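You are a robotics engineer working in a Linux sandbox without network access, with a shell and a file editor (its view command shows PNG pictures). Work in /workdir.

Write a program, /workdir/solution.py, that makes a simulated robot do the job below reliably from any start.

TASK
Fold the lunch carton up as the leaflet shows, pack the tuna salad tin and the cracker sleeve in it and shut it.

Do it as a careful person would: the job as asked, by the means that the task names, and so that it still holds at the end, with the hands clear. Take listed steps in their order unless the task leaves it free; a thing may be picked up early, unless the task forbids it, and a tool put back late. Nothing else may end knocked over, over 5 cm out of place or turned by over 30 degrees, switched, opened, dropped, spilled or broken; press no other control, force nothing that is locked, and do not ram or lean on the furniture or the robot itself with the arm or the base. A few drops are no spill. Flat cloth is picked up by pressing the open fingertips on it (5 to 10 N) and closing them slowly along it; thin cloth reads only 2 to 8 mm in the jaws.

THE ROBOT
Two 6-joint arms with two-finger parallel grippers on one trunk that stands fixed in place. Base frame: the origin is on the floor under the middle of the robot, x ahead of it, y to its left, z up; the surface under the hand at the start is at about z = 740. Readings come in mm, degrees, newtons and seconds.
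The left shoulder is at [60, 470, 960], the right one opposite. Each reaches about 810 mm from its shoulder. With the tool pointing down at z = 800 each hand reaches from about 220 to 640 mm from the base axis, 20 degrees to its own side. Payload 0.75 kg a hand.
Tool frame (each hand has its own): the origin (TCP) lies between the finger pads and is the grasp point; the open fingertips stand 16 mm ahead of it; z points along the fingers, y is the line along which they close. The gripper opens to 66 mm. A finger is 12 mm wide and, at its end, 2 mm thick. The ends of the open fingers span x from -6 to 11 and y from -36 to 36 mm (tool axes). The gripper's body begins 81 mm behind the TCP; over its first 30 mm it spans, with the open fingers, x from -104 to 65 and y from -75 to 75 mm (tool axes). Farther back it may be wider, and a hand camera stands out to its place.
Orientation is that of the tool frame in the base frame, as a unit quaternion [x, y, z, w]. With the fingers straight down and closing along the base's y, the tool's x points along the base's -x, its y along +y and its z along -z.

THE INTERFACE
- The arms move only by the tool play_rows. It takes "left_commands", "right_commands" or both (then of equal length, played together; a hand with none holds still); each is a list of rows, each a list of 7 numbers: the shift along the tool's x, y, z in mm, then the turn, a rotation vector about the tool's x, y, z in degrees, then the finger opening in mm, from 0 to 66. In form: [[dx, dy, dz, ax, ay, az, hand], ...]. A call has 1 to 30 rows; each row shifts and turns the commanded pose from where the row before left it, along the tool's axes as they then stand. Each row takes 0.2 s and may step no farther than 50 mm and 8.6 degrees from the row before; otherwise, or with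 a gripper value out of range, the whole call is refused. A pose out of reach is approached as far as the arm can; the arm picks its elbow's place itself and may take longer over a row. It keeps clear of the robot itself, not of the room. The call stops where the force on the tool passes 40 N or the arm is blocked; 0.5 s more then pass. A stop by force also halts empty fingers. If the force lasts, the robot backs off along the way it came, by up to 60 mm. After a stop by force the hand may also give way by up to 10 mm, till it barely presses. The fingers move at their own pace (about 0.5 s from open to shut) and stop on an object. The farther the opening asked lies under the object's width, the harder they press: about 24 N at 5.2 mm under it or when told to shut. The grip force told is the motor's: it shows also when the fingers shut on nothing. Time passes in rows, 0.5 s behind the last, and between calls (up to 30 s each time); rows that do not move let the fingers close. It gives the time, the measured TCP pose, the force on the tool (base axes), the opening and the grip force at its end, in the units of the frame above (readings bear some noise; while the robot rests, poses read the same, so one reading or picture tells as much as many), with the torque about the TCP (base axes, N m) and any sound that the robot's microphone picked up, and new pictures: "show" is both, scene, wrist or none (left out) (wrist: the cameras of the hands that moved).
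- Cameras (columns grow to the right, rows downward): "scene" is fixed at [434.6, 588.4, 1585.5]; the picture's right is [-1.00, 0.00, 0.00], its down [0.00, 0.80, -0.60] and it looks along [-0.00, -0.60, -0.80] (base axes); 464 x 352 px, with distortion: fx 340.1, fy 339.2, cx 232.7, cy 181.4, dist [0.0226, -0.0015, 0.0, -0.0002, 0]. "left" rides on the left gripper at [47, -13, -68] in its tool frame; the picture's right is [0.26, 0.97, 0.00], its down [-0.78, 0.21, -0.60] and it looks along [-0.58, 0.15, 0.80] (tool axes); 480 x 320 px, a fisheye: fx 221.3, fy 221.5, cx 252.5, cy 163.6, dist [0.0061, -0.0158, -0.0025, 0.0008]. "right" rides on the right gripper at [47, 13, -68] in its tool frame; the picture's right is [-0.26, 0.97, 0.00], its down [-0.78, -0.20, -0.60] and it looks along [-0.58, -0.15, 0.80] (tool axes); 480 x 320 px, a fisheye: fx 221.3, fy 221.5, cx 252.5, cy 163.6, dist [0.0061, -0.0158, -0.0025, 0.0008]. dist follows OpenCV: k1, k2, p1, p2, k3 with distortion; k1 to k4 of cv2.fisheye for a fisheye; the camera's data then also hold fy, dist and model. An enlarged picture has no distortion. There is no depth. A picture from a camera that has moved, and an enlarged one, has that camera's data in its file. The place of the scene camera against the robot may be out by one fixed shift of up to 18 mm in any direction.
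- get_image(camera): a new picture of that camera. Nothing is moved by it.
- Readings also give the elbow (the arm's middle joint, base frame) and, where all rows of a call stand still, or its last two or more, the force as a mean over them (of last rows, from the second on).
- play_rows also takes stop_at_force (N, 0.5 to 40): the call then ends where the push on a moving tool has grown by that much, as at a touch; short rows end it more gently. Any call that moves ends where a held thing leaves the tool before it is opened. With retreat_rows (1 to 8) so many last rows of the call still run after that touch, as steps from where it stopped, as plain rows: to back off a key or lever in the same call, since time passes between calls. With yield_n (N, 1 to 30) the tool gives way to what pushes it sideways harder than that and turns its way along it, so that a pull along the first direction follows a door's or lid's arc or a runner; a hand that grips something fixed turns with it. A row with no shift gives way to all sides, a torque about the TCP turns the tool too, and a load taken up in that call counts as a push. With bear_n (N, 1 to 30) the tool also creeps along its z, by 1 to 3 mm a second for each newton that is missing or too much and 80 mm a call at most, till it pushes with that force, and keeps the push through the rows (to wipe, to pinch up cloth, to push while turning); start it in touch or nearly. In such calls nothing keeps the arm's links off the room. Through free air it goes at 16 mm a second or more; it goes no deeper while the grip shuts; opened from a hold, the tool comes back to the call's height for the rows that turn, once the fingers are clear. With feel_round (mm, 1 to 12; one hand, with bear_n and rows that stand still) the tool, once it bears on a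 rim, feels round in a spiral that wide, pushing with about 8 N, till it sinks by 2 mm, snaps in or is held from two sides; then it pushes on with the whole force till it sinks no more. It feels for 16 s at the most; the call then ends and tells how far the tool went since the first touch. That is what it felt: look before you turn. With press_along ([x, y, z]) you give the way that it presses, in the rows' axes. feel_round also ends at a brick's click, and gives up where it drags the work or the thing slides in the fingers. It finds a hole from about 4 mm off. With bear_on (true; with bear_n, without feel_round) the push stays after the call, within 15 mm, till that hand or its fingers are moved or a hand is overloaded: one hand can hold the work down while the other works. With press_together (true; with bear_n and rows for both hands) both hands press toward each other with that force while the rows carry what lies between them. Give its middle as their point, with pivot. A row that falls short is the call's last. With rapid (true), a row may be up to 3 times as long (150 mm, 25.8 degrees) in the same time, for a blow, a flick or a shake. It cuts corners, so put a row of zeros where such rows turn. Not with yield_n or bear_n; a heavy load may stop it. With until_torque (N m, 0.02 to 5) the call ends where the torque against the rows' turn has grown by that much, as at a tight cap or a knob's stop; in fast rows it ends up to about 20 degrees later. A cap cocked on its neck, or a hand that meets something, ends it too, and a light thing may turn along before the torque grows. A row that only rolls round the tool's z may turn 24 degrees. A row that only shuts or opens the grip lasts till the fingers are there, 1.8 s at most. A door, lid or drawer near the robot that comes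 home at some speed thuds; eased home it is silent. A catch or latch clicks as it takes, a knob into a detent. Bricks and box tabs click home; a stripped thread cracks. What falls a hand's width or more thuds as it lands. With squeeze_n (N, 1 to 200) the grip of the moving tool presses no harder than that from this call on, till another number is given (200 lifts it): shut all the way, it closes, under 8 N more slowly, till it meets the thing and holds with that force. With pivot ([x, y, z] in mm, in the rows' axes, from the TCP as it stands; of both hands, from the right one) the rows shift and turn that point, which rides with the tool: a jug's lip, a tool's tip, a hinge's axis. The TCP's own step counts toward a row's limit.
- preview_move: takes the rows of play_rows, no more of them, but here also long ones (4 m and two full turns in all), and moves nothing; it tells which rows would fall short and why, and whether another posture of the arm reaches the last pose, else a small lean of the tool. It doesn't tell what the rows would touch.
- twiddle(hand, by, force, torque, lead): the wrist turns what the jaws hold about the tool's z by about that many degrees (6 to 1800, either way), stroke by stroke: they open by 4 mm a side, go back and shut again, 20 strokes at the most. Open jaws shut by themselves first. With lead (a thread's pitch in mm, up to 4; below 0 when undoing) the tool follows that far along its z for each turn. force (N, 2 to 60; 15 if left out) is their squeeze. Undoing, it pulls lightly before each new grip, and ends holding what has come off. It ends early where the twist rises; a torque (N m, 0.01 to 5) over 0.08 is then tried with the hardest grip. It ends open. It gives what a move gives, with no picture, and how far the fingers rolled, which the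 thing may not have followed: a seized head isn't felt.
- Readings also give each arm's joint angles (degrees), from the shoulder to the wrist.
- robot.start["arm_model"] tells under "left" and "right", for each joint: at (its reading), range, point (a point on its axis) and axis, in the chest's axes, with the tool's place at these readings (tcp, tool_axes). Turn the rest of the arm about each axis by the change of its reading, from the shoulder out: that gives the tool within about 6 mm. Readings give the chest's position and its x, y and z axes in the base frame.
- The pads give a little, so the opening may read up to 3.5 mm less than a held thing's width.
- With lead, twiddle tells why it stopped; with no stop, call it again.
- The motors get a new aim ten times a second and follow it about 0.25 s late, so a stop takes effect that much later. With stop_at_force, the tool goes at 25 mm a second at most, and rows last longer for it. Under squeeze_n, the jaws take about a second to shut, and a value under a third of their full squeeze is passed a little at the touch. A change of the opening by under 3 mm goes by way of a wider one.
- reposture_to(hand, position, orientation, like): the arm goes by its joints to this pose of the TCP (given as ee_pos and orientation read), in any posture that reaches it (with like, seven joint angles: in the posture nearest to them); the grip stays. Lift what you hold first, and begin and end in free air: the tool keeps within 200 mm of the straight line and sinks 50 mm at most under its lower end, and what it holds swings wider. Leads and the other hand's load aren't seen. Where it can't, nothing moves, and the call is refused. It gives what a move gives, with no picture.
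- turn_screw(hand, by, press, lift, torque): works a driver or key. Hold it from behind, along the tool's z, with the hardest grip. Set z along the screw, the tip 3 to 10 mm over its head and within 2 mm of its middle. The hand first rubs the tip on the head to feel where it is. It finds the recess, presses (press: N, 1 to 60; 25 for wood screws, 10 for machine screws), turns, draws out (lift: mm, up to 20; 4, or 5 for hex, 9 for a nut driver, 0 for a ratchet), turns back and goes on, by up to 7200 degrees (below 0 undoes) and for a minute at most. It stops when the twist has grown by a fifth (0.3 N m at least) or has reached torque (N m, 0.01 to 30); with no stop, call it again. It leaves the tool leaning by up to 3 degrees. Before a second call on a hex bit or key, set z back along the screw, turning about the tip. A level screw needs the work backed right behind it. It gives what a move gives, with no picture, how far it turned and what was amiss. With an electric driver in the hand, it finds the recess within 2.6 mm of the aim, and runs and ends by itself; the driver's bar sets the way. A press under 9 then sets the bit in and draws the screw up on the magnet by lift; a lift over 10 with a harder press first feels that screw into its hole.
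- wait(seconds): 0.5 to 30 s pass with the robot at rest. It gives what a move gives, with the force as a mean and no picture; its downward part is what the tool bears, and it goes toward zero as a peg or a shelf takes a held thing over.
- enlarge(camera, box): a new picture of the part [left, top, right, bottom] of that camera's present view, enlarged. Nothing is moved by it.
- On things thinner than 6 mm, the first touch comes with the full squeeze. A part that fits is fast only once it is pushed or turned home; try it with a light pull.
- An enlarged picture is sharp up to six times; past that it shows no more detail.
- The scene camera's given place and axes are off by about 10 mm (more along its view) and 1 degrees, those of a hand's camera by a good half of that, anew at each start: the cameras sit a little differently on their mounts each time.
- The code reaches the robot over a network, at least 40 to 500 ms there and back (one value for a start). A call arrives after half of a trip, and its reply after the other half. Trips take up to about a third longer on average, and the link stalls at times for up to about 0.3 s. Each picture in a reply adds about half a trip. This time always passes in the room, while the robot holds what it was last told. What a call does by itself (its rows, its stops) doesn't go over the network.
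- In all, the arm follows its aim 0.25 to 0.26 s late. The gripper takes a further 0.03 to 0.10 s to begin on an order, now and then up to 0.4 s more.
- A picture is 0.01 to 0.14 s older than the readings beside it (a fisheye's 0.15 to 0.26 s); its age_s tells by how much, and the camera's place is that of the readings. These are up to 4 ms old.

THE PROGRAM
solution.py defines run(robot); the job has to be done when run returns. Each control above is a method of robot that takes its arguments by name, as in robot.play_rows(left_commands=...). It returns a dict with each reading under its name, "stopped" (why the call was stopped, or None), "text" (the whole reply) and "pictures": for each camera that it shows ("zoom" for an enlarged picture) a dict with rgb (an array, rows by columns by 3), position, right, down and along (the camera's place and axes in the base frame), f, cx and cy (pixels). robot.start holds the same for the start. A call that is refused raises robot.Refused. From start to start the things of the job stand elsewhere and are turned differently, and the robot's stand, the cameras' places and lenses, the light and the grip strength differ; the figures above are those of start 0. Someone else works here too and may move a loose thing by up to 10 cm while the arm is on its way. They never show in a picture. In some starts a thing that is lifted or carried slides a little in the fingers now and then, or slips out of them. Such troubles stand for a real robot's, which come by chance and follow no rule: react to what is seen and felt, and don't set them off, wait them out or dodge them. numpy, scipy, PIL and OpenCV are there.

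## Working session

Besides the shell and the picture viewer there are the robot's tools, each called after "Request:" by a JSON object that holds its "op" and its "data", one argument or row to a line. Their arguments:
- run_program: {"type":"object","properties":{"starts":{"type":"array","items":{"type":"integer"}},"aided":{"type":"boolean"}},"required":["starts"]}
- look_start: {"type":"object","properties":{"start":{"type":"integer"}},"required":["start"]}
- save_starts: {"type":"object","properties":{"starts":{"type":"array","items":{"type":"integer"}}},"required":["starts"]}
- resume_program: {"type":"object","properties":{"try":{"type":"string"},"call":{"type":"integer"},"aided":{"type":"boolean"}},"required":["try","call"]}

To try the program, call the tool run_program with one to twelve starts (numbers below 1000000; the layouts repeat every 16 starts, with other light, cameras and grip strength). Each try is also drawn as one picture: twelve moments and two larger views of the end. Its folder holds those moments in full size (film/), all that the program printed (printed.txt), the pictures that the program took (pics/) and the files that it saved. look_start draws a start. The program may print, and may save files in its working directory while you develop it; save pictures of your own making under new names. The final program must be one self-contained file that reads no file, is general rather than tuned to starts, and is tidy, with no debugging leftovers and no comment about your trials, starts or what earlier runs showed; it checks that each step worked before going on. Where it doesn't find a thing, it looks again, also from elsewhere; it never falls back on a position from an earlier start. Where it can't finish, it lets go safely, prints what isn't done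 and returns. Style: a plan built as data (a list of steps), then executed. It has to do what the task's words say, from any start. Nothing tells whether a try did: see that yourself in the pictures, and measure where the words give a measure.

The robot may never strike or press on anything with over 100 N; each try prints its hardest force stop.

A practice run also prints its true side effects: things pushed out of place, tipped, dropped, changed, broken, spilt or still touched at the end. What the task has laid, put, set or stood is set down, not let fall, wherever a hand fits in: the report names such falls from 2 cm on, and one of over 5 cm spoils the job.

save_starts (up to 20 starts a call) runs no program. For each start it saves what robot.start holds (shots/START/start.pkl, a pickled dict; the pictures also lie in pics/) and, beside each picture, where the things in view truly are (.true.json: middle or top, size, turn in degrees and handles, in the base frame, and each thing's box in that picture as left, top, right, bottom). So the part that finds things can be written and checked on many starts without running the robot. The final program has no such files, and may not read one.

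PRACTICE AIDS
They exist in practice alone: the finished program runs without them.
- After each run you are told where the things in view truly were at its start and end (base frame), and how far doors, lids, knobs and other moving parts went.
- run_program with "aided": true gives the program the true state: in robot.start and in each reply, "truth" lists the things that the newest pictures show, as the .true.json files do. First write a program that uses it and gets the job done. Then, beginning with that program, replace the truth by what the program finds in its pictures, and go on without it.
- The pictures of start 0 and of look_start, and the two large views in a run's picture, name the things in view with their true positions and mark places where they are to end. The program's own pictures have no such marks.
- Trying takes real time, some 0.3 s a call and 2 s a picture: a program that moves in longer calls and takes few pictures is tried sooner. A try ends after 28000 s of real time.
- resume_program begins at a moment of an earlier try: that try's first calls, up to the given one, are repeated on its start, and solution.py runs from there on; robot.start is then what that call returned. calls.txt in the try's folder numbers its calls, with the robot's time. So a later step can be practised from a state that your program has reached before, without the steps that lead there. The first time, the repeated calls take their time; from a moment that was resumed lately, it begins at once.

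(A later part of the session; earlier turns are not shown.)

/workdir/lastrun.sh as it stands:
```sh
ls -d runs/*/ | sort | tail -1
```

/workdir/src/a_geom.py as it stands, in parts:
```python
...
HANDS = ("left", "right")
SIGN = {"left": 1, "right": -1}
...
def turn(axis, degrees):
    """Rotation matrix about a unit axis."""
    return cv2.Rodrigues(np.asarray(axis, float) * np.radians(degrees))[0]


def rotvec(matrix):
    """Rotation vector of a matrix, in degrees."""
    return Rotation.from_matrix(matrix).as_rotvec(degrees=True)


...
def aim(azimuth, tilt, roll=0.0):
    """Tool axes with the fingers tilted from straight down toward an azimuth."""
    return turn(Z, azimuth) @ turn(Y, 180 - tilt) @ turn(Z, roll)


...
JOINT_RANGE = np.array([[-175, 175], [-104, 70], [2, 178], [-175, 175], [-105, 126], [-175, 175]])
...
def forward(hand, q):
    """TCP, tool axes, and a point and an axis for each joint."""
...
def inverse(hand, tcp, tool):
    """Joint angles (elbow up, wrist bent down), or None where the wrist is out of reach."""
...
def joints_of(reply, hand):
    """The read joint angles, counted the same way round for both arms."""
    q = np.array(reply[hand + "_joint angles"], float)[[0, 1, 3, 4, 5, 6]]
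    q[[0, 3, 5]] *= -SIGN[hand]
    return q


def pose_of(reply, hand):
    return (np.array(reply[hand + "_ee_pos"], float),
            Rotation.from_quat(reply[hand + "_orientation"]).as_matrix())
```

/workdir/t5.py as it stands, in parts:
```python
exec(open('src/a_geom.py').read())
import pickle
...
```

```bash
cd /workdir && cat > src/d_motion.py <<'E'


# ------------------------------------------------------------------ motion

FINGERTIP = np.array([2.0, 0.0, 16.0])
JOINT_LAG = np.array([0.24, 0.5, 0.35, 0.15, 0.2, 0.3])        # degrees that friction holds a joint back
JOINT_STIFFNESS = np.array([4.0, 4.6, 4.0, 2.0, 2.0, 0.2])     # N m per degree
OPEN = 66.0


class Trouble(Exception):
    """A step could not be carried out."""


class Pose:
    """Point between the fingertips, tool axes, finger opening and the force to push with."""

    def __init__(self, tip, axes, gap, push=(0, 0, 0)):
        self.tip, self.axes, self.gap, self.push = np.array(tip, float), axes, gap, np.array(push, float)

    def but(self, shift=(0, 0, 0), gap=None, push=(0, 0, 0)):
        return Pose(self.tip + shift, self.axes, self.gap if gap is None else gap, push)

    def back(self, distance, gap=None):
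        return self.but(-distance * self.axes[:, 2], gap)


class Arms:
    """Moves the fingertips to true poses, allowing for the arms' errors and their joints' lag."""

    def __init__(self, robot, model):
        self.robot, self.model, self.reply = robot, model, robot.start
        self.command, self.aimed, self.lead, self.goal = {}, {}, {}, {}
        self.gap = {hand: min(OPEN, robot.start[hand + "_finger_gap"]) for hand in HANDS}
        self.heard = ""
        for hand in HANDS:
            self.resync(hand)

    def joints(self, hand):
        exact = inverse(hand, *pose_of(self.reply, hand))
        read = joints_of(self.reply, hand)
        return exact if exact is not None and abs(exact - read).max() < 1.5 else read

    def pose(self, hand):
        tcp, axes = self.model.tool(hand, self.joints(hand))
        return Pose(tcp + axes @ FINGERTIP, axes, self.reply[hand + "_finger_gap"])

    def force(self, hand):
        return np.array(self.reply[hand + "_contact_force"], float)

    def resync(self, hand):
        self.command[hand] = pose_of(self.reply, hand)
        self.aimed[hand], self.lead[hand] = self.joints(hand), np.zeros(6)
        self.goal[hand] = self.pose(hand).but(gap=self.gap[hand])

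    def solve(self, hand, pose):
        q = self.model.joints_for(hand, pose.tip - pose.axes @ FINGERTIP, pose.axes)
        if q is None or (q < JOINT_RANGE[:, 0]).any() or (q > JOINT_RANGE[:, 1]).any():
            raise Trouble(f"the {hand} hand can't reach {pose.tip.round()} {q}")
        return q

    def row(self, hand, q, pose):
        """The row that commands these joint angles, plus what it takes to push as the pose asks."""
        tcp, axes, points, joint_axes = forward(hand, q)
        torques = np.cross(joint_axes, tcp + axes @ FINGERTIP - points) @ pose.push / 1000
        tcp, axes = forward(hand, q + self.lead[hand] + torques / JOINT_STIFFNESS)[:2]
        last_tcp, last_axes = self.command[hand]
        self.command[hand], self.aimed[hand] = (tcp, axes), q
        self.goal[hand], self.gap[hand] = pose, pose.gap
        return [float(x) for x in (*((tcp - last_tcp) @ last_axes), *rotvec(last_axes.T @ axes), pose.gap)]

    def row_count(self, hand, end, step):
        swing = abs(self.solve(hand, end) - self.aimed[hand]).max()
        turned = np.linalg.norm(rotvec(self.goal[hand].axes.T @ end.axes))
        far = np.linalg.norm(end.tip - self.goal[hand].tip)
        return int(max(far / step, turned / 7, swing / 7)) + 1

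    def rows_to(self, hand, end, count):
        """Rows that take the tip along a straight line while the joints turn evenly."""
        start, first, last = self.goal[hand], self.aimed[hand], self.solve(hand, end)
        rows = []
        for s in np.arange(1, count + 1) / count:
            pose = Pose(start.tip + s * (end.tip - start.tip), self.model.tool(hand, first + s * (last - first))[1],
                        end.gap, start.push + s * (end.push - start.push))
            q = self.solve(hand, pose)
            self.lead[hand] = np.clip(self.lead[hand] + 4 * (q - self.aimed[hand]), -JOINT_LAG, JOINT_LAG)
            rows.append(self.row(hand, q, pose))
        return rows

    def play(self, rows, **options):
        """Plays rows for one hand or both; tells whether they ran to their end."""
        for first in range(0, len(next(iter(rows.values()))), 30):
            part = {hand + "_commands": rows[hand][first:first + 30] for hand in rows}
            size = np.array(list(part.values()))
            rapid = (np.linalg.norm(size[..., :3], axis=-1).max() > 49
                     or np.linalg.norm(size[..., 3:6], axis=-1).max() > 8.5)
            self.reply = self.robot.play_rows(**part, **options, **({"rapid": True} if rapid else {}))
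            self.heard += self.reply["text"]
            if self.reply["stopped"] or "out of reach" in self.reply["text"]:
                for hand in HANDS:
                    self.resync(hand)
                return False
        return True

    def move(self, paths, step=35.0, **options):
        """Moves hands through their poses, the n-th poses of both together, by step mm a row."""
        rows = {hand: [] for hand in paths}
        for n in range(max(map(len, paths.values()))):
            ends = {hand: path[min(n, len(path) - 1)] for hand, path in paths.items()}
            count = max(self.row_count(hand, end, step) for hand, end in ends.items())
            for hand, end in ends.items():
                rows[hand] += self.rows_to(hand, end, count)
        return self.play(rows, **options)

    def go(self, hand, *poses, **options):
        return self.move({hand: poses}, **options)

    def miss(self, hand):
        return self.pose(hand).tip - self.goal[hand].tip

    def settle(self, hand, within=1.0, tries=3):
        """Nudges a free hand on until it reads at its goal."""
        for _ in range(tries):
            if np.linalg.norm(self.miss(hand)) < within:
                break
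            error = self.aimed[hand] - self.joints(hand)
            onward = np.sign(error) == np.sign(self.lead[hand])
            turning = ~onward & (abs(error) > JOINT_LAG / 4)
            self.lead[hand] += error * onward
            self.lead[hand][turning] = (np.sign(error) * JOINT_LAG)[turning]
            self.play({hand: [self.row(hand, self.aimed[hand], self.goal[hand])]})
E
cat > dev0.py <<'E'

np.set_printoptions(precision=1,suppress=True,linewidth=200)
CAL=__CAL__
def proj(c,P):
    d=np.array(P,float)-c['position']; x,y,z=d@c['right'],d@c['down'],d@c['along']
    return c['cx']+c['f']*x/z,c['cy']+c['f']*y/z
SH={'front wall':'F','back wall':'B','lid':'L','tuck flap':'T'}
def short(n):
    n=n.replace('lunch carton ','');return SH.get(n) or ''.join(w[0] for w in n.split())
class Fixed:
    def __init__(s,st): s.c={h:np.array(CAL[st,h]) for h in HANDS}
    def tool(s,h,q):
        t,R=forward(h,q+s.c[h][:6])[:2];return t+s.c[h][12:],R
    def joints_for(s,h,t,R):
        q=inverse(h,t-s.c[h][12:],R);return None if q is None else q-s.c[h][:6]
class Dev(Arms):
    def __init__(s,robot,st=0):
        super().__init__(robot,Fixed(st));s.T={};s.ang={};s.note(robot.start)
        if 'scene' not in robot.start.get('pictures',{}): s.note(robot.get_image(camera='scene'))
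    def note(s,r):
        if 'scene' in r.get('pictures',{}): s.sc=r['pictures']['scene']
        T={t['name']:t for t in r.get('truth',[])};s.T.update(T)
        for n,t in T.items():
            if 'now' in t: s.ang[short(n)]=t['now']
        M={'front wall':(-48.9,0),'back wall':(48.9,0),'left outer wall':(0,83.3),'right outer wall':(0,-83.3)}
        a=[complex(*v) for k,v in M.items() if 'lunch carton '+k in T];b=[complex(*T['lunch carton '+k]['pivot'][:2]) for k in M if 'lunch carton '+k in T]
        if 'lunch carton' in T:
            t=T['lunch carton'];a+=[30,-30];b+=[complex(*t['centre'][:2])+k*np.exp(1j*np.radians(t['yaw']+90)) for k in (30,-30)]
            if hasattr(s,'yaw') and abs((t['yaw']+90-s.yaw+180)%360-180)>90: b[-2:]=b[-2:][::-1]
        if len(a)>1:
            a=np.array(a);b=np.array(b);w=((b-b.mean())*(a-a.mean()).conj()).sum();w/=abs(w);o=b.mean()-w*a.mean()
            s.c=np.array([o.real,o.imag,740]);s.yaw=np.degrees(np.angle(w))
        return r
    def W(s,u,v,z): return s.c+turn(Z,s.yaw)@[u,v,z]
    def C(s,p): return (p-s.c)@turn(Z,s.yaw)
    def P(s,p,o,gap=0,f=0,push=(0,0,0)):
        R=turn(Z,s.yaw)@(aim(*o) if np.ndim(o)==1 else o)
        return Pose(s.W(*p)-R[:,1]*f*gap/2,R,gap,turn(Z,s.yaw)@push)
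    def play(s,rows,**o):
        ok=super().play(rows,**o)
        extra=[l for l in s.reply['text'].split('\n') if not l.startswith(('time','left_','right_','chest')) and 'joints allow' not in l and 'stops so' not in l]
        if extra: print('  TEXT',extra)
        return ok
    def say(s,h,tag=''):
        print(h[0],tag,'t',s.reply['time'],'at',s.C(s.pose(h).tip),'miss',s.miss(h),'F',s.force(h),'g',s.reply[h+'_finger_gap'])
    def look(s,tag='',at=(20,0,40),w=75):
        x,y=proj(s.sc,s.W(*at));s.tell(s.note(s.robot.enlarge(camera='scene',box=[x-w,y-w*.76,x+w,y+w*.76])),tag)
    def cam(s,h,tag=''): s.tell(s.note(s.robot.get_image(camera=h)),tag)
    def tell(s,r,tag):
        print('  LOOK',tag,s.c[:2],round(s.yaw,1),s.T['lunch carton']['tilt'],' '.join(sorted(f"{short(t['name'])}={t['now']:.0f}" for t in r.get('truth',[]) if 'now' in t and abs(t['now'])>.6)))
E
cat > mk0.py <<'E'
import sys
s=open('src/a_geom.py').read()+open('src/d_motion.py').read()+open('dev0.py').read().replace('__CAL__',open('cal.txt').read())+''.join(open(f).read() for f in sys.argv[1:])
open('solution.py','w').write(s)
E
cat > e.py <<'E'
def run(robot):
    a=Dev(robot);P=a.P
    a.move({'left':[P((-150,200,60),(-60,20,60))],'right':[P((-150,-200,60),(60,20,-60))]})
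    rng=np.random.default_rng(0)
    for i in range(6):
        a.go('left',P(np.array([-20,100,80])+rng.normal(size=3)*20,(-70,rng.uniform(0,45),rng.uniform(0,90))));m=[a.miss('left')]
        for k in range(4): a.settle('left',.5,1);m.append(a.miss('left'))
        print(*m)
    for h,s in SIGN.items():
      for p,o in (((-110,170*s),(0,0,0)),((-110,170*s),(-90*s,40,0)),((110,190*s),(-30*s,30,0))):
        a.go(h,P((*p,30),o),P((*p,8),o));a.settle(h);a.go(h,P((*p,1),o),step=3);a.say(h,'free')
        for F in ((0,0,-4),(0,0,-12),(0,0,-24),(8,0,-24),(0,8,-24)):
            a.go(h,P((*p,1),o,push=F));a.say(h,str(F))
            tcp,ax,pts,ja=forward(h,a.joints(h));tq=-np.cross(ja,tcp+ax@FINGERTIP-pts)@a.force(h)/1000
            print('     e',(inverse(h,*a.command[h])-a.joints(h)).round(2).tolist(),'tq',tq)
        a.go(h,P((*p,30),o))
E
python3 mk0.py e.py
```

```text
(no output)
```

Request:
{"op": "run_program", "data": {
  "starts": [0],
  "aided": true
}}

```text
start 0: the program ran to its end; ended at 130 s after 98 calls; force stops 4, the hardest at 46 N; side effects: none; picture: runs/014_start0/film.png
truly, at the start (base frame, mm): lunch carton middle [382.0, -1.0, 741.0], turned -92.0 degrees; tuna salad tin middle [433.0, 342.0, 749.0], turned -69.0 degrees; lunch carton inside top [386.0, -1.0, 743.0], turned -92.0 degrees; cracker sleeve middle [360.0, -313.0, 749.0], turned -81.0 degrees; lunch carton left front ear middle [306.0, 102.0, 741.0], turned to -0.0 degrees (shut 90.0, open 0.0); lunch carton left outer wall middle [386.0, 114.0, 741.0], turned to -0.0 degrees (shut 90.0, open 0.0); lunch carton left wall top middle [387.0, 148.0, 741.0], turned to -0.0 degrees (shut 90.0, open 0.0); lunch carton left inner wall middle [388.0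, 182.0, 741.0], turned to -0.0 degrees (shut 90.0, open 0.0); lunch carton right wall top middle [377.0, -151.0, 741.0], turned to -0.0 degrees (shut 90.0, open 0.0); lunch carton right front ear middle [300.0, -100.0, 741.0], turned to -0.0 degrees (shut 90.0, open 0.0); lunch carton right inner wall middle [376.0, -185.0, 741.0], turned to -0.0 degrees (shut 90.0, open 0.0); lunch carton right outer wall middle [378.0, -116.0, 741.0], turned to -0.0 degrees (shut 90.0, open 0.0); lunch carton front wall middle [302.0, 1.0, 741.0], turned to 0.0 degrees (shut 90.0, open 0.0); lunch carton left back ear middle [464.0, 97.0, 741.0], turned to 0.0 degrees (shut 90.0, open 0.0); lunch carton right back ear middle [458.0, -105.0, 741.0], turned to 0.0 degrees (shut 90.0, open 0.0); lunch carton back wall middle [463.0, -4.0, 741.0], turned to -0.0 degrees (shut 90.0, open 0.0)
truly, at the end (base frame, mm): lunch carton middle [382.0, -1.0, 741.0], turned -92.0 degrees; tuna salad tin middle [433.0, 342.0, 749.0], turned -69.0 degrees; lunch carton inside top [386.0, -1.0, 743.0], turned -92.0 degrees; cracker sleeve middle [360.0, -313.0, 749.0], turned -81.0 degrees; lunch carton left back ear middle [464.0, 97.0, 741.0], turned to 0.0 degrees (shut 90.0, open 0.0); lunch carton right back ear middle [458.0, -105.0, 741.0], turned to 0.0 degrees (shut 90.0, open 0.0); lunch carton left inner wall middle [388.0, 182.0, 741.0], turned to -0.0 degrees (shut 90.0, open 0.0); lunch carton right inner wall middle [376.0, -185.0, 741.0], turned to -0.0 degrees (shut 90.0, open 0.0); lunch carton left wall top middle [387.0, 148.0, 741.0], turned to -0.0 degrees (shut 90.0, open 0.0); lunch carton right wall top middle [377.0, -151.0, 741.0], turned to -0.0 degrees (shut 90.0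, open 0.0); lunch carton right lid wing middle [538.0, -101.0, 741.0], turned to 0.0 degrees (shut 90.0, open 0.0); lunch carton left lid wing middle [544.0, 88.0, 741.0], turned to 0.0 degrees (shut 90.0, open 0.0); lunch carton left outer wall middle [386.0, 114.0, 741.0], turned to -0.0 degrees (shut 90.0, open 0.0); lunch carton right outer wall middle [378.0, -116.0, 741.0], turned to -0.0 degrees (shut 90.0, open 0.0); lunch carton back wall middle [463.0, -4.0, 741.0], turned to -0.0 degrees (shut 90.0, open 0.0); lunch carton left front ear middle [306.0, 102.0, 741.0], turned to -0.0 degrees (shut 90.0, open 0.0)
truly, parts that move: lunch carton left front ear turns from 90 (shut) to 0 (open) degrees: -0 at the start, -0 to -0 on the way, -0 at the end; lunch carton left outer wall turns from 90 (shut) to 0 (open) degrees: -0 at the start, -0 to -0 on the way, -0 at the end; lunch carton left wall top turns from 90 (shut) to 0 (open) degrees: -0 at the start, -0 to -0 on the way, -0 at the end; lunch carton left inner wall turns from 90 (shut) to 0 (open) degrees: -0 at the start, -0 to -0 on the way, -0 at the end; lunch carton right wall top turns from 90 (shut) to 0 (open) degrees: -0 at the start, -0 to -0 on the way, -0 at the end; lunch carton right front ear turns from 90 (shut) to 0 (open) degrees: -0 at the start, -0 to -0 on the way, -0 at the end; lunch carton right inner wall turns from 90 (shut) to 0 (open) degrees: -0 at the start, -0 to -0 on the way, -0 at the end; lunch carton right outer wall turns from 90 (shut) to 0 (open) degrees: -0 at the start, -0 to -0 on the way, -0 at the end
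3  9.7  5.6  0.   0.6 -0. ]
r (8, 0, -24) t 96.1 at [-112.4 -172.4   -2.4] miss [-2.5 -2.4 -3.4] F [-4.4 -2.3 21.9] g 0.0
     e [-0.51, 1.89, 0.49, -0.25, -0.19, -0.3] tq [-0.9  7.   1.8 -0.3 -0.9  0. ]
r (0, 8, -24) t 97.0 at [-112.4 -172.3   -2.4] miss [-2.5 -2.2 -3.4] F [-1.8 -7.6 21.5] g 0.0
     e [0.47, 1.65, 0.45, 0.47, -0.84, -0.18] tq [ 1.   6.2  0.4  0.3 -1.5  0. ]
r free t 108.5 at [-109.3 -170.2    2.8] miss [ 0.7 -0.2  1.8] F [ -5.5 -10.5  17.4] g 0.0
r (0, 0, -4) t 109.4 at [-109.1 -170.1    2.8] miss [ 0.9 -0.1  1.8] F [ -6.  -10.1  17.5] g 0.0
     e [0.26, 0.88, -0.34, 0.2, -0.83, 0.06] tq [ 0.3  3.6 -2.3  0.5 -0.9 -0. ]
r (0, 0, -12) t 110.5 at [-109.1 -170.     2.6] miss [0.9 0.  1.6] F [ -5.1 -10.8  25.4] g 0.0
     e [0.22, 1.53, 0.19, 0.88, -0.99, -1.06] tq [ 0.7  6.4 -1.   0.2 -1.7 -0. ]
r (0, 0, -24) t 111.4 at [-108.9 -170.     2.6] miss [ 1.1 -0.   1.6] F [ -3.8 -10.1  36.7] g 0.0
     e [0.1, 2.39, 0.38, -0.67, -1.91, 0.08] tq [ 1.  10.6  1.5 -0.2 -3.2 -0. ]
r (8, 0, -24) t 112.3 at [-108.8 -170.1    2.6] miss [ 1.2 -0.1  1.6] F [-10.4 -11.6  30.7] g 0.0
     e [-0.45, 2.12, -0.23, 0.13, -2.09, -0.36] tq [-0.7  7.2 -2.3  0.7 -2.6 -0. ]
r (0, 8, -24) t 113.1 at [-108.9 -169.9    2.7] miss [1.1 0.1 1.7] F [ -5.4 -14.8  32.1] g 0.0
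     e [0.29, 2.27, -0.22, -0.69, -0.89, -0.15] tq [ 1.4  8.1 -1.2  0.2 -1.9 -0. ]
r free t 124.0 at [ 106.5 -190.1    1.8] miss [-3.5  0.   0.8] F [-10.2  -7.   12.3] g 0.0
r (0, 0, -4) t 124.8 at [ 107.1 -190.2    1.9] miss [-2.9 -0.1  0.9] F [-10.2  -6.2  18.2] g 0.0
     e [-0.58, 1.31, -0.13, 1.17, -0.54, -1.74] tq [-0.2  6.6  0.1 -0.  -0.2  0. ]
r (0, 0, -12) t 125.7 at [ 106.5 -189.9    1.5] miss [-3.5  0.2  0.5] F [-9.9 -5.1 21.3] g 0.0
     e [-0.43, 2.16, 0.51, -3.25, -0.14, 2.83] tq [-0.6  8.3  1.3 -0.   0.3 -0. ]
r (0, 0, -24) t 126.6 at [ 106.4 -189.6    1.4] miss [-3.6  0.5  0.4] F [-10.6  -5.2  31.8] g 0.0
     e [-0.47, 3.45, 1.39, -3.0, 0.42, 2.57] tq [-0.7 13.5  4.   0.   1.2 -0. ]
r (8, 0, -24) t 127.4 at [ 106.6 -189.9    1.5] miss [-3.4  0.2  0.5] F [-17.   -6.6  31.2] g 0.0
     e [-1.16, 3.11, 0.98, -2.55, -0.57, 1.87] tq [-1.9 11.9  1.3 -0.1  0.3 -0. ]
  TEXT ['stopped in row 1 (right hand): the force on the tool passed its limit at 45 N (the readings are from after the stop); the commanded pose is now the measured one']
r (0, 8, -24) t 128.4 at [ 106.1 -189.     2.3] miss [0. 0. 0.] F [-1.9 -0.5  3.3] g 0.1
     e [0.0, 0.0, 0.0, 0.0, 0.0, 0.0] tq [-0.3  1.3  0.1 -0.   0.1 -0. ]
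```

```bash
cd /workdir && head -48 runs/014_start0/printed.txt | cut -c1-150
```

```text
  TEXT ["left hand out of reach, approached as far as the arm can: row 18 (row 18: the arm would meet the robot's body; short by 4.0 mm and 3.0 degree
[-5.1  2.7 -8.7] [-1.   0.2 -4.8] [-1.   2.3 -5.8] [-3.3  0.8 -3. ] [-2.7 -1.6  0.1]
[-5.6  1.2 -9.1] [-2.2 -0.4  1.7] [-2.7  1.6 -3.7] [ 0.2  1.5 -1.3] [-6.1  0.7 -5.3]
[-7.4  3.3 -7.4] [-2.6 -1.7 -2.2] [-2.5  3.2 -6.6] [-3.3  3.9 -4.9] [-2.2 -2.1  0.5]
[ -5.8   1.9 -11. ] [-0.6  0.1  0. ] [-1.5  2.9 -6.1] [-1.4  2.1 -5.6] [-3.5 -1.7 -3.5]
[-6.4  1.  -9.1] [-1.6 -1.   2.2] [-2.3  2.5 -2.3] [-4.1 -2.1 -2.5] [-2.9 -2.4 -1.1]
[-7.6  1.5 -6.4] [-3.6 -2.1 -2. ] [ 1.6 -0.4 -0.6] [-3.9  0.8 -3.9] [-4.5  0.4 -3.4]
l free t 46.5 at [-117.   174.    -1.4] miss [-6.9  4.3 -2.4] F [-3.4  6.5 11.3] g 0.0
l (0, 0, -4) t 47.3 at [-116.9  174.1   -1.5] miss [-6.8  4.4 -2.5] F [-0.6  2.5 18. ] g 0.0
     e [0.29, 0.84, -0.33, -0.02, -0.38, 0.32] tq [-0.3  6.   2.  -0.1 -0.5 -0. ]
l (0, 0, -12) t 48.2 at [-116.9  174.1   -1.5] miss [-6.8  4.4 -2.5] F [-3.1  4.7 23.8] g 0.0
     e [0.29, 1.48, 0.03, -0.02, -0.37, 0.21] tq [-0.1  7.4  1.5 -0.  -1.2 -0. ]
l (0, 0, -24) t 49.0 at [-116.9  174.1   -1.6] miss [-6.8  4.4 -2.6] F [-1.5  2.8 35.6] g 0.0
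     e [0.29, 2.43, 0.57, -0.03, -0.34, 0.21] tq [-0.1 12.2  4.7 -0.1 -0.7 -0. ]
l (8, 0, -24) t 49.9 at [-116.9  174.1   -1.5] miss [-6.8  4.4 -2.5] F [-7.4  7.6 31.6] g 0.0
     e [0.87, 2.22, 0.01, 0.37, -0.87, 0.21] tq [ 0.6  9.2  0.6  0.2 -2.3 -0. ]
l (0, 8, -24) t 50.8 at [-117.   174.1   -1.6] miss [-6.9  4.4 -2.6] F [ 1.6 -5.  36.9] g 0.0
     e [0.75, 2.74, 1.28, 0.27, 0.36, 0.19] tq [ 0.6 14.5  8.7  0.1  1.   0. ]
l free t 63.0 at [-111.2  171.3    3.5] miss [-1.2  1.4  2.5] F [-4.7 14.  22.8] g 0.0
l (0, 0, -4) t 63.8 at [-111.2  171.4    3.4] miss [-1.2  1.5  2.4] F [-6.  13.4 27.9] g 0.0
     e [-0.12, 1.23, -0.87, 0.41, -0.67, -0.77] tq [-1.   6.7 -1.7 -0.4 -2.   0. ]
l (0, 0, -12) t 64.7 at [-111.2  171.4    3.4] miss [-1.1  1.5  2.4] F [-5.5 12.1 32.6] g 0.0
     e [-0.13, 1.8, -0.65, 0.94, -1.23, -1.13] tq [-0.9  8.6 -0.4 -0.1 -2.7  0. ]
  TEXT ['stopped in row 1 (left hand): the force on the tool passed its limit at 41 N (the readings are from after the stop); the commanded pose is no
l (0, 0, -24) t 66.0 at [-112.8  171.9    3.4] miss [0. 0. 0.] F [-1.4  2.   0.9] g 0.0
     e [0.0, 0.0, 0.0, 0.0, 0.0, 0.0] tq [-0.  -0.2 -0.9 -0.2  0.1  0. ]
  TEXT ['stopped in row 1 (left hand): the force on the tool passed its limit at 46 N (the readings are from after the stop); the commanded pose is no
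l (8, 0, -24) t 67.2 at [-112.5  171.8    3.4] miss [0. 0. 0.] F [-0.5  2.6  2.6] g 0.0
     e [0.0, 0.0, 0.0, 0.0, 0.0, 0.0] tq [-0.4  0.5 -0.5 -0.1  0.   0. ]
  TEXT ['stopped in row 1 (left hand): the force on the tool passed its limit at 41 N (the readings are from after the stop); the commanded pose is no
l (0, 8, -24) t 68.4 at [-112.6  171.8    3.4] miss [0. 0. 0.] F [-1.8  2.6  2.8] g 0.0
     e [0.0, 0.0, 0.0, 0.0, 0.0, 0.0] tq [-0.   0.3 -1.  -0.2 -0.1  0. ]
l free t 78.8 at [107.8 188.2   3.4] miss [-2.3 -1.7  2.4] F [-6.6  5.  12.7] g 0.1
l (0, 0, -4) t 79.7 at [107.9 188.3   3.3] miss [-2.1 -1.7  2.3] F [-6.9  4.5 18. ] g 0.1
     e [-0.03, 1.38, -0.01, 1.44, -0.25, -1.25] tq [ 0.1  7.6  1.9 -0.   0.4 -0. ]
l (0, 0, -12) t 80.7 at [107.6 188.    3.2] miss [-2.4 -1.9  2.2] F [-5.5  4.2 20.6] g 0.1
     e [0.09, 2.32, 0.35, 0.12, 0.6, 0.1] tq [-0.2  9.3  3.2 -0.   1.  -0. ]
l (0, 0, -24) t 81.6 at [107.5 188.    3. ] miss [-2.6 -2.   2. ] F [-2.6  0.5 29. ] g 0.1
     e [0.15, 3.66, 1.25, -0.72, 1.21, 0.84] tq [ 0.5 14.6  7.6 -0.   2.7  0. ]
l (8, 0, -24) t 82.4 at [107.6 188.1   3.1] miss [-2.5 -1.9  2.1] F [-8.2  3.1 28.9] g 0.1
     e [0.68, 3.35, 0.54, -0.55, 0.63, 0.77] tq [ 1.1 13.3  5.   0.   1.6  0. ]
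l (0, 8, -24) t 83.3 at [107.4 187.9   3. ] miss [-2.7 -2.   2. ] F [ 0.3 -5.1 31.8] g 0.1
     e [0.98, 3.87, 1.65, 0.4, 1.78, -0.13] tq [ 2.1 17.3 10.7  0.   4.1  0. ]
r free t 92.6 at [-111.2 -170.3    0.5] miss [-1.2 -0.3 -0.5] F [-0.3 -0.5  1.9] g 0.0
r (0, 0, -4) t 93.4 at [-112.4 -172.1   -1.9] miss [-2.4 -2.  -2.9] F [0.7 0.7 1.5] g 0.0
     e [0.28, 0.46, 0.31, -0.35, -0.17, 0.41] tq [ 0.1  0.8  0.7  0.   0.2 -0. ]
r (0, 0, -12) t 94.3 at [-112.4 -172.5   -2.4] miss [-2.5 -2.4 -3.4] F [ 0.8  1.3 13.7] g 0.0
     e [0.2, 1.04, 0.63, -0.07, -0.08, -0.02] tq [-0.   5.3  3.1 -0.   0.4 -0. ]
```

```bash
cd /workdir && head -1 runs/014_start0/printed.txt; head -5 runs/014_start0/calls.txt | cut -c1-400; grep -h "TEXT" runs/0{06,07,08,09,10,11,12,13}*/printed.txt | cut -c1-420 | head -8; python3 -c "
import pickle
D=pickle.load(open('runs/011_start0/calib.pkl','rb'))[0]
print(D[3][3]['text']);print(D[3][3].keys())"
```

```text
  TEXT ["left hand out of reach, approached as far as the arm can: row 18 (row 18: the arm would meet the robot's body; short by 4.0 mm and 3.0 degrees)", "right hand out of reach, approached as far as the arm can: row 18 (row 18: the arm would meet the robot's body; short by 13.0 mm and 7.0 degrees)"]
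1 4.3 s play_rows
2 6.8 s play_rows
3 7.7 s play_rows
4 8.5 s play_rows
5 9.4 s play_rows
  TEXT ['stops so far: 1, the hardest at 41 N', 'stopped in row 5 (left hand): the force on the tool passed its limit at 41 N (the readings are from after the stop); the commanded pose is now the measured one']
  TEXT ['stops so far: 2, the hardest at 45 N', 'stopped in row 8 (left hand): the force on the tool passed its limit at 45 N (the readings are from after the stop); the commanded pose is now the measured one']
  TEXT ['stops so far: 3, the hardest at 45 N', 'stopped in row 11 (left hand): the force on the tool passed its limit at 40 N (the readings are from after the stop); the commanded pose is now the measured one']
  TEXT ['stops so far: 4, the hardest at 45 N', 'stopped in row 12 (left hand): the force on the tool passed its limit at 40 N (the readings are from after the stop); the commanded pose is now the measured one']
  TEXT ['stops so far: 4, the hardest at 45 N']
  TEXT ['stops so far: 4, the hardest at 45 N']
  TEXT ['stops so far: 4, the hardest at 45 N']
  TEXT ['stops so far: 4, the hardest at 45 N']
time: 13.0
left_ee_pos: [372.3, 65.2, 853.2]
left_orientation: [-0.161, 0.985, -0.059, 0.008]
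left_contact_force: [-3.7, 5.8, 0.3]
left_moment: [-0.05, 0.01, -0.02]
left_finger_gap: 66.0
left_finger_force: 0.2
left_joint angles: [51.4, 33.8, 0.0, 80.8, 3.0, 59.1, 68.5]
left_elbow: [195.1, 301.0, 1176.2]
right_ee_pos: [329.6, -475.1, 917.3]
right_orientation: [-0.001, 1.0, 0.008, -0.002]
right_contact_force: [1.8, 1.4, 0.1]
right_moment: [-0.06, 0.05, -0.02]
right_finger_gap: 66.0
right_finger_force: 0.1
right_joint angles: [-1.8, -9.4, 0.0, 129.1, 1.0, 60.6, -2.4]
right_elbow: [70.1, -470.0, 1265.8]
left joints allow a turn about the tool's z of: [240.0, -100.0]
chest position: [0.1, -0.1, 959.9]
chest axes: [[1.0, 0.0, 0.0], [0.0, 1.0, 0.0], [0.0, 0.0, 1.0]]
dict_keys(['stopped', 'text', 'time', 'left_ee_pos', 'left_orientation', 'left_contact_force', 'left_moment', 'left_finger_gap', 'left_finger_force', 'left_joint angles', 'left_elbow', 'right_ee_pos', 'right_orientation', 'right_contact_force', 'right_moment', 'right_finger_gap', 'right_finger_force', 'right_joint angles', 'right_elbow', "left joints allow a turn about the tool's z of", 'chest position', 'chest axes', 'truth', 'pictures'])
```

```bash
cd /workdir && python3 - <<'E'
s=open('src/d_motion.py').read()
s=s.replace('''    def solve(self, hand, pose):''','''    def anchor(self, hand):
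        """In free air: commands the present pose outright, so that later rows count from a known one."""
        self.resync(hand)
        self.reply = self.robot.reposture_to(
            hand=hand, position=list(self.reply[hand + "_ee_pos"]),
            orientation=list(self.reply[hand + "_orientation"]), like=list(self.reply[hand + "_joint angles"]))

    def solve(self, hand, pose):''')
open('src/d_motion.py','w').write(s)
E
cat > e.py <<'E'
def run(robot):
    a=Dev(robot);P=a.P
    rng=np.random.default_rng(0)
    def test(n):
      for i in range(n):
        a.go('left',P(np.array([-20,100,80])+rng.normal(size=3)*20,(-70,rng.uniform(0,45),rng.uniform(0,90))));m=[a.miss('left')];e=[a.joints('left')-a.aimed['left']]
        for k in range(3): a.settle('left',.5,1);m.append(a.miss('left'))
        print(*m,e[0].round(2).tolist())
    a.move({'right':[P((0,-250,160),(60,20,-60))]})
    test(8)
    a.anchor('left');print(a.reply['time'],a.miss('left'),a.reply['text'][-300:])
    test(8)
    a.move({'left':[P((-150,200,60),(-60,20,60))]})
    a.go('left',P((0,100,100),(-60,20,60)))
    a.anchor('left');print(a.reply['time'],a.miss('left'))
    test(8)
E
python3 mk0.py e.py
```

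```text
(no output)
```

Request:
{"op": "run_program", "data": {
  "starts": [0],
  "aided": true
}}

```text
start 0: the program ran to its end; ended at 140 s after 101 calls; force stops 0; side effects: none; picture: runs/015_start0/film.png
truly, at the start (base frame, mm): lunch carton middle [382.0, -1.0, 741.0], turned -92.0 degrees; tuna salad tin middle [433.0, 342.0, 749.0], turned -69.0 degrees; lunch carton inside top [386.0, -1.0, 743.0], turned -92.0 degrees; cracker sleeve middle [360.0, -313.0, 749.0], turned -81.0 degrees; lunch carton left front ear middle [306.0, 102.0, 741.0], turned to -0.0 degrees (shut 90.0, open 0.0); lunch carton left outer wall middle [386.0, 114.0, 741.0], turned to -0.0 degrees (shut 90.0, open 0.0); lunch carton left wall top middle [387.0, 148.0, 741.0], turned to -0.0 degrees (shut 90.0, open 0.0); lunch carton left inner wall middle [388.0, 182.0, 741.0], turned to -0.0 degrees (shut 90.0, open 0.0); lunch carton right wall top middle [377.0, -151.0, 741.0], turned to -0.0 degrees (shut 90.0, open 0.0); lunch carton right front ear middle [300.0, -100.0, 741.0], turned to -0.0 degrees (shut 90.0, open 0.0); lunch carton right inner wall middle [376.0, -185.0, 741.0], turned to -0.0 degrees (shut 90.0, open 0.0); lunch carton right outer wall middle [378.0, -116.0, 741.0], turned to -0.0 degrees (shut 90.0, open 0.0); lunch carton front wall middle [302.0, 1.0, 741.0], turned to 0.0 degrees (shut 90.0, open 0.0); lunch carton left back ear middle [464.0, 97.0, 741.0], turned to 0.0 degrees (shut 90.0, open 0.0); lunch carton right back ear middle [458.0, -105.0, 741.0], turned to 0.0 degrees (shut 90.0, open 0.0); lunch carton back wall middle [463.0, -4.0, 741.0], turned to -0.0 degrees (shut 90.0, open 0.0)
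truly, at the end (base frame, mm): lunch carton middle [382.0, -1.0, 741.0], turned -92.0 degrees; tuna salad tin middle [433.0, 342.0, 749.0], turned -69.0 degrees; lunch carton inside top [386.0, -1.0, 743.0], turned -92.0 degrees; cracker sleeve middle [360.0, -313.0, 749.0], turned -81.0 degrees; lunch carton left outer wall middle [386.0, 114.0, 741.0], turned to -0.0 degrees (shut 90.0, open 0.0); lunch carton left wall top middle [387.0, 148.0, 741.0], turned to -0.0 degrees (shut 90.0, open 0.0); lunch carton left front ear middle [306.0, 102.0, 741.0], turned to -0.0 degrees (shut 90.0, open 0.0); lunch carton left inner wall middle [388.0, 182.0, 741.0], turned to -0.0 degrees (shut 90.0, open 0.0); lunch carton left back ear middle [464.0, 97.0, 741.0], turned to 0.0 degrees (shut 90.0, open 0.0); lunch carton front wall middle [302.0, 1.0, 741.0], turned to 0.0 degrees (shut 90.0, open 0.0); lunch carton back wall middle [463.0, -4.0, 741.0], turned to -0.0 degrees (shut 90.0, open 0.0); lunch carton right inner wall middle [376.0, -185.0, 741.0], turned to -0.0 degrees (shut 90.0, open 0.0); lunch carton left lid wing middle [544.0, 88.0, 741.0], turned to 0.0 degrees (shut 90.0, open 0.0); lunch carton right wall top middle [377.0, -151.0, 741.0], turned to -0.0 degrees (shut 90.0, open 0.0); lunch carton right outer wall middle [378.0, -116.0, 741.0], turned to -0.0 degrees (shut 90.0, open 0.0); lunch carton lid middle [542.0, -6.0, 741.0], turned to -0.0 degrees (shut 90.0, open 0.0)
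truly, parts that move: lunch carton left front ear turns from 90 (shut) to 0 (open) degrees: -0 at the start, -0 to -0 on the way, -0 at the end; lunch carton left outer wall turns from 90 (shut) to 0 (open) degrees: -0 at the start, -0 to -0 on the way, -0 at the end; lunch carton left wall top turns from 90 (shut) to 0 (open) degrees: -0 at the start, -0 to -0 on the way, -0 at the end; lunch carton left inner wall turns from 90 (shut) to 0 (open) degrees: -0 at the start, -0 to -0 on the way, -0 at the end; lunch carton right wall top turns from 90 (shut) to 0 (open) degrees: -0 at the start, -0 to -0 on the way, -0 at the end; lunch carton right front ear turns from 90 (shut) to 0 (open) degrees: -0 at the start, -0 to -0 on the way, -0 at the end; lunch carton right inner wall turns from 90 (shut) to 0 (open) degrees: -0 at the start, -0 to -0 on the way, -0 at the end; lunch carton right outer wall turns from 90 (shut) to 0 (open) degrees: -0 at the start, -0 to -0 on the way, -0 at the end
.1 -0.7] [0.5 0.1 1. ] [-0.3 -1.3  1.1] [-0.  -1.5  0.8] [-0.39, -0.09, 0.14, 1.15, 0.01, -1.72]
[-1.8  2.1 -3.5] [ 0.6 -1.2 -0.3] [ 0.5 -0.  -1.1] [-1.5  0.6 -1.7] [-0.07, 0.12, 0.63, -0.7, -0.58, 0.61]
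[-2.6  0.1 -0.2] [-2.2 -1.   1.1] [-0.9  0.3  0.4] [ 0.6 -0.3 -0.3] [-0.24, -0.15, 0.22, 0.38, 0.08, -0.48]
[-0.7 -0.5  0.6] [-0.7  0.5 -1.2] [ 0.9  0.6 -0.9] [ 0.5  0.5 -1.5] [-0.17, -0.14, 0.18, -0.85, -0.18, 0.97]
42.1 [-1.   0.7 -3. ] : [1.5, 2.0, -1.2]
right_moment: [-0.01, 0.02, -0.04]
right_finger_gap: 0.0
right_finger_force: 18.5
right_joint angles: [29.4, -1.6, 0.0, 122.9, 15.5, 40.1, -96.1]
right_elbow: [105.0, -445.0, 1261.9]
chest position: [0.1, -0.1, 959.9]
chest axes: [[1.0, 0.0, 0.0], [0.0, 1.0, 0.0], [0.0, 0.0, 1.0]]
[ -4.4   3.5 -11.4] [-0.5  0.7  0.7] [-1.   0.5  0.5] [-0.2  2.2 -4.9] [-0.21, 1.19, 0.44, 0.26, -0.01, -0.41]
[ -2.6   4.3 -10.4] [-1.2  1.5 -6.6] [-2.3  1.  -5.3] [-1.9  2.7 -2.2] [0.05, 0.91, 0.67, 0.16, -0.22, -0.06]
[ -2.8   6.3 -10.6] [-1.3 -0.3 -4.6] [-3.1  2.2 -7.4] [-0.9  2.2 -1.6] [0.17, 0.71, 0.92, 0.06, -0.19, 0.41]
[ -2.1   3.4 -14.4] [0.  0.3 1.5] [-4.   2.7 -8.9] [-2.3  1.4 -8.7] [0.07, 1.83, -0.2, 0.08, 0.26, 0.22]
[ -1.7   4.6 -12.5] [-0.8 -0.6  1.8] [-2.9  2.2 -8.3] [-0.2  1.9 -6.3] [0.24, 1.25, 0.29, -0.06, 0.16, 0.01]
[ -5.7   3.5 -12.5] [-3.4  5.8 -4.1] [0.6 0.3 0.8] [-0.5 -0.2 -0.7] [-0.23, 1.04, 0.94, -0.05, -0.55, 0.16]
[ -2.9   4.3 -10.6] [-1.6  2.8 -3.1] [-1.7 -1.1  0. ] [ 1.1 -1.   2. ] [0.18, 1.02, 0.61, -1.11, 0.0, 1.43]
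[-5.4  3.1 -7.6] [-4.2  1.7 -6.6] [ 0.7  2.6 -3.1] [ 0.8 -0.   0.4] [-0.2, 0.55, 0.51, 0.45, -0.3, -0.32]
85.7 [-0.8  0.7 -3.6]
[ -4.4   2.8 -10. ] [-3.1  2.  -3.5] [ 1.2 -0.9  1.1] [ 1.8 -0.9  2.5] [-0.06, 1.06, 0.44, -0.53, -0.05, 0.81]
[ -6.1   4.6 -10.5] [ 0.9 -1.3 -1.9] [-1.2  2.5 -7.2] [-0.2  2.1 -2.5] [-0.17, 0.63, 1.08, -0.29, -0.24, -0.11]
[-2.8  2.3 -9.4] [-0.5  0.1  1.2] [-2.5  0.9 -6.5] [ 0.6  2.  -6.3] [-0.1, 1.15, 0.14, -0.31, -0.2, 0.45]
[-3.   4.6 -9.1] [-2.   0.6 -2. ] [-0.1 -0.5  0.7] [-0.  -0.   0.8] [0.03, 0.7, 0.44, 1.3, -0.16, -1.17]
[-2.9  5.2 -9.8] [-3.   1.5 -7.2] [-1.3 -0.9  0.7] [ 1.5 -0.7  1.9] [0.12, 0.76, 0.6, 0.12, -0.05, 0.13]
[-4.2  5.2 -8.2] [-1.6  1.6 -3.8] [-3.7  2.7 -5.7] [-3.   3.2 -1.3] [0.14, 0.66, 0.72, -0.36, -0.04, 0.23]
[ -6.1   4.1 -11.4] [-2.5  2.1 -1.7] [-1.5  3.  -5.8] [-1.1  1.9 -5. ] [-0.31, 1.24, 0.42, -0.07, 0.16, -0.02]
[ -5.    4.8 -10.2] [-3.1  2.6 -3.3] [-1.5 -0.  -0.6] [ 0.1 -0.7  0.9] [-0.03, 0.83, 0.61, 0.39, -0.14, -0.13]
```

```bash
cd /workdir && head -26 $(./lastrun.sh)/printed.txt | cut -c1-150
```

```text
bash: ./lastrun.sh: Permission denied
head: cannot open '/printed.txt' for reading: No such file or directory
```

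```bash
cd /workdir && chmod +x lastrun.sh && cat > e.py <<'E'
import pickle
def run(robot):
    a=Dev(robot);a.c=np.array([350,0,740.]);a.yaw=0;P=a.P
    rng=np.random.default_rng(0);D=[]
    for h in HANDS: a.anchor(h)
    for i in range(36):
        paths={}
        for h,s in SIGN.items():
            while 1:
                p=P((rng.uniform(-30,150),s*rng.uniform(*((0,100) if (i//3%2==0)==(s>0) else (220,330))),rng.uniform(50,130)),(-s*rng.uniform(40,100),rng.uniform(0,55),s*rng.uniform(-20,100)))
                try:
                    if a.solve(h,p)[4]>20: break
                except Trouble: pass
            paths[h]=[p]
        try: ok=a.move(paths)
        except Trouble as e: print(e);break
        if not ok:
            for h in HANDS: a.anchor(h)
            continue
        for h in HANDS: D.append((h,a.aimed[h],a.lead[h].copy(),a.joints(h),a.force(h)))
    pickle.dump(D,open('sag.pkl','wb'))
E
python3 mk0.py e.py
```

```text
(no output)
```

Request:
{"op": "run_program", "data": {
  "starts": [0,1],
  "aided": true
}}

```text
start 0: the program ran to its end; ended at 196 s after 50 calls; force stops 0; side effects: none; picture: runs/016_start0/film.png
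truly, at the start (base frame, mm): lunch carton middle [382.0, -1.0, 741.0], turned -92.0 degrees; tuna salad tin middle [433.0, 342.0, 749.0], turned -69.0 degrees; lunch carton inside top [386.0, -1.0, 743.0], turned -92.0 degrees; cracker sleeve middle [360.0, -313.0, 749.0], turned -81.0 degrees; lunch carton left front ear middle [306.0, 102.0, 741.0], turned to -0.0 degrees (shut 90.0, open 0.0); lunch carton left outer wall middle [386.0, 114.0, 741.0], turned to -0.0 degrees (shut 90.0, open 0.0); lunch carton left wall top middle [387.0, 148.0, 741.0], turned to -0.0 degrees (shut 90.0, open 0.0); lunch carton left inner wall middle [388.0, 182.0, 741.0], turned to -0.0 degrees (shut 90.0, open 0.0); lunch carton right wall top middle [377.0, -151.0, 741.0], turned to -0.0 degrees (shut 90.0, open 0.0); lunch carton right front ear middle [300.0, -100.0, 741.0], turned to -0.0 degrees (shut 90.0, open 0.0); lunch carton right inner wall middle [376.0, -185.0, 741.0], turned to -0.0 degrees (shut 90.0, open 0.0); lunch carton right outer wall middle [378.0, -116.0, 741.0], turned to -0.0 degrees (shut 90.0, open 0.0); lunch carton front wall middle [302.0, 1.0, 741.0], turned to 0.0 degrees (shut 90.0, open 0.0); lunch carton left back ear middle [464.0, 97.0, 741.0], turned to 0.0 degrees (shut 90.0, open 0.0); lunch carton right back ear middle [458.0, -105.0, 741.0], turned to 0.0 degrees (shut 90.0, open 0.0); lunch carton back wall middle [463.0, -4.0, 741.0], turned to -0.0 degrees (shut 90.0, open 0.0)
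truly, at the end (base frame, mm): lunch carton middle [382.0, -1.0, 741.0], turned -92.0 degrees; tuna salad tin middle [433.0, 342.0, 749.0], turned -69.0 degrees; lunch carton inside top [386.0, -1.0, 743.0], turned -92.0 degrees; cracker sleeve middle [360.0, -313.0, 749.0], turned -81.0 degrees; lunch carton left inner wall middle [388.0, 182.0, 741.0], turned to -0.0 degrees (shut 90.0, open 0.0); lunch carton left wall top middle [387.0, 148.0, 741.0], turned to -0.0 degrees (shut 90.0, open 0.0); lunch carton right back ear middle [458.0, -105.0, 741.0], turned to 0.0 degrees (shut 90.0, open 0.0); lunch carton back wall middle [463.0, -4.0, 741.0], turned to -0.0 degrees (shut 90.0, open 0.0); lunch carton right outer wall middle [378.0, -116.0, 741.0], turned to -0.0 degrees (shut 90.0, open 0.0); lunch carton left outer wall middle [386.0, 114.0, 741.0], turned to -0.0 degrees (shut 90.0, open 0.0); lunch carton right lid wing middle [538.0, -101.0, 741.0], turned to 0.0 degrees (shut 90.0, open 0.0); lunch carton left front ear middle [306.0, 102.0, 741.0], turned to -0.0 degrees (shut 90.0, open 0.0); lunch carton lid middle [542.0, -6.0, 741.0], turned to -0.0 degrees (shut 90.0, open 0.0); lunch carton right wall top middle [377.0, -151.0, 741.0], turned to -0.0 degrees (shut 90.0, open 0.0); lunch carton right inner wall middle [376.0, -185.0, 741.0], turned to -0.0 degrees (shut 90.0, open 0.0); lunch carton right front ear middle [300.0, -100.0, 741.0], turned to -0.0 degrees (shut 90.0, open 0.0)
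truly, parts that move: lunch carton left front ear turns from 90 (shut) to 0 (open) degrees: -0 at the start, -0 to -0 on the way, -0 at the end; lunch carton left outer wall turns from 90 (shut) to 0 (open) degrees: -0 at the start, -0 to -0 on the way, -0 at the end; lunch carton left wall top turns from 90 (shut) to 0 (open) degrees: -0 at the start, -0 to -0 on the way, -0 at the end; lunch carton left inner wall turns from 90 (shut) to 0 (open) degrees: -0 at the start, -0 to -0 on the way, -0 at the end; lunch carton right wall top turns from 90 (shut) to 0 (open) degrees: -0 at the start, -0 to -0 on the way, -0 at the end; lunch carton right front ear turns from 90 (shut) to 0 (open) degrees: -0 at the start, -0 to -0 on the way, -0 at the end; lunch carton right inner wall turns from 90 (shut) to 0 (open) degrees: -0 at the start, -0 to -0 on the way, -0 at the end; lunch carton right outer wall turns from 90 (shut) to 0 (open) degrees: -0 at the start, -0 to -0 on the way, -0 at the end

start 1: the program ran to its end; ended at 208 s after 50 calls; force stops 0; side effects: none; picture: runs/016_start1/film.png
truly, at the start (base frame, mm): lunch carton middle [364.0, 51.0, 741.0], turned -83.0 degrees; tuna salad tin middle [411.0, 304.0, 749.0], turned -104.0 degrees; lunch carton inside top [368.0, 51.0, 743.0], turned -83.0 degrees; cracker sleeve middle [437.0, -295.0, 749.0], turned -99.0 degrees; lunch carton left inner wall middle [342.0, 233.0, 741.0], turned to -0.0 degrees (shut 90.0, open 0.0); lunch carton left wall top middle [346.0, 200.0, 741.0], turned to -0.0 degrees (shut 90.0, open 0.0); lunch carton left outer wall middle [350.0, 165.0, 741.0], turned to -0.0 degrees (shut 90.0, open 0.0); lunch carton left back ear middle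 [430.0, 161.0, 741.0], turned to 0.0 degrees (shut 90.0, open 0.0); lunch carton right front ear middle [297.0, -59.0, 741.0], turned to -0.0 degrees (shut 90.0, open 0.0); lunch carton left front ear middle [273.0, 142.0, 741.0], turned to -0.0 degrees (shut 90.0, open 0.0); lunch carton right wall top middle [381.0, -98.0, 741.0], turned to -0.0 degrees (shut 90.0, open 0.0); lunch carton right outer wall middle [377.0, -63.0, 741.0], turned to -0.0 degrees (shut 90.0, open 0.0); lunch carton right inner wall middle [385.0, -132.0, 741.0], turned to -0.0 degrees (shut 90.0, open 0.0); lunch carton left lid wing middle [510.0, 164.0, 741.0], turned to 0.0 degrees (shut 90.0, open 0.0); lunch carton front wall middle [284.0, 41.0, 741.0], turned to 0.0 degrees (shut 90.0, open 0.0); lunch carton back wall middle [444.0, 60.0, 741.0], turned to -0.0 degrees (shut 90.0, open 0.0)
truly, at the end (base frame, mm): lunch carton middle [364.0, 51.0, 741.0], turned -83.0 degrees; tuna salad tin middle [411.0, 304.0, 749.0], turned -104.0 degrees; lunch carton inside top [368.0, 51.0, 743.0], turned -83.0 degrees; cracker sleeve middle [437.0, -295.0, 749.0], turned -99.0 degrees; lunch carton left inner wall middle [342.0, 233.0, 741.0], turned to -0.0 degrees (shut 90.0, open 0.0); lunch carton left wall top middle [346.0, 200.0, 741.0], turned to -0.0 degrees (shut 90.0, open 0.0); lunch carton left outer wall middle [350.0, 165.0, 741.0], turned to -0.0 degrees (shut 90.0, open 0.0); lunch carton right back ear middle [454.0, -41.0, 741.0], turned to 0.0 degrees (shut 90.0, open 0.0); lunch carton right outer wall middle [377.0, -63.0, 741.0], turned to -0.0 degrees (shut 90.0, open 0.0); lunch carton right wall top middle [381.0, -98.0, 741.0], turned to -0.0 degrees (shut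 90.0, open 0.0); lunch carton left back ear middle [430.0, 161.0, 741.0], turned to 0.0 degrees (shut 90.0, open 0.0); lunch carton left front ear middle [273.0, 142.0, 741.0], turned to -0.0 degrees (shut 90.0, open 0.0); lunch carton right inner wall middle [385.0, -132.0, 741.0], turned to -0.0 degrees (shut 90.0, open 0.0); lunch carton right lid wing middle [533.0, -25.0, 741.0], turned to 0.0 degrees (shut 90.0, open 0.0); lunch carton back wall middle [444.0, 60.0, 741.0], turned to -0.0 degrees (shut 90.0, open 0.0); lunch carton right front ear middle [297.0, -59.0, 741.0], turned to -0.0 degrees (shut 90.0, open 0.0)
truly, parts that move: lunch carton left inner wall turns from 90 (shut) to 0 (open) degrees: -0 at the start, -0 to -0 on the way, -0 at the end; lunch carton left wall top turns from 90 (shut) to 0 (open) degrees: -0 at the start, -0 to -0 on the way, -0 at the end; lunch carton left outer wall turns from 90 (shut) to 0 (open) degrees: -0 at the start, -0 to -0 on the way, -0 at the end; lunch carton left back ear turns from 90 (shut) to 0 (open) degrees: 0 at the start, 0 to 0 on the way, 0 at the end; lunch carton right front ear turns from 90 (shut) to 0 (open) degrees: -0 at the start, -0 to -0 on the way, -0 at the end; lunch carton left front ear turns from 90 (shut) to 0 (open) degrees: -0 at the start, -0 to -0 on the way, -0 at the end; lunch carton right wall top turns from 90 (shut) to 0 (open) degrees: -0 at the start, -0 to -0 on the way, -0 at the end; lunch carton right outer wall turns from 90 (shut) to 0 (open) degrees: -0 at the start, -0 to -0 on the way, -0 at the end
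```

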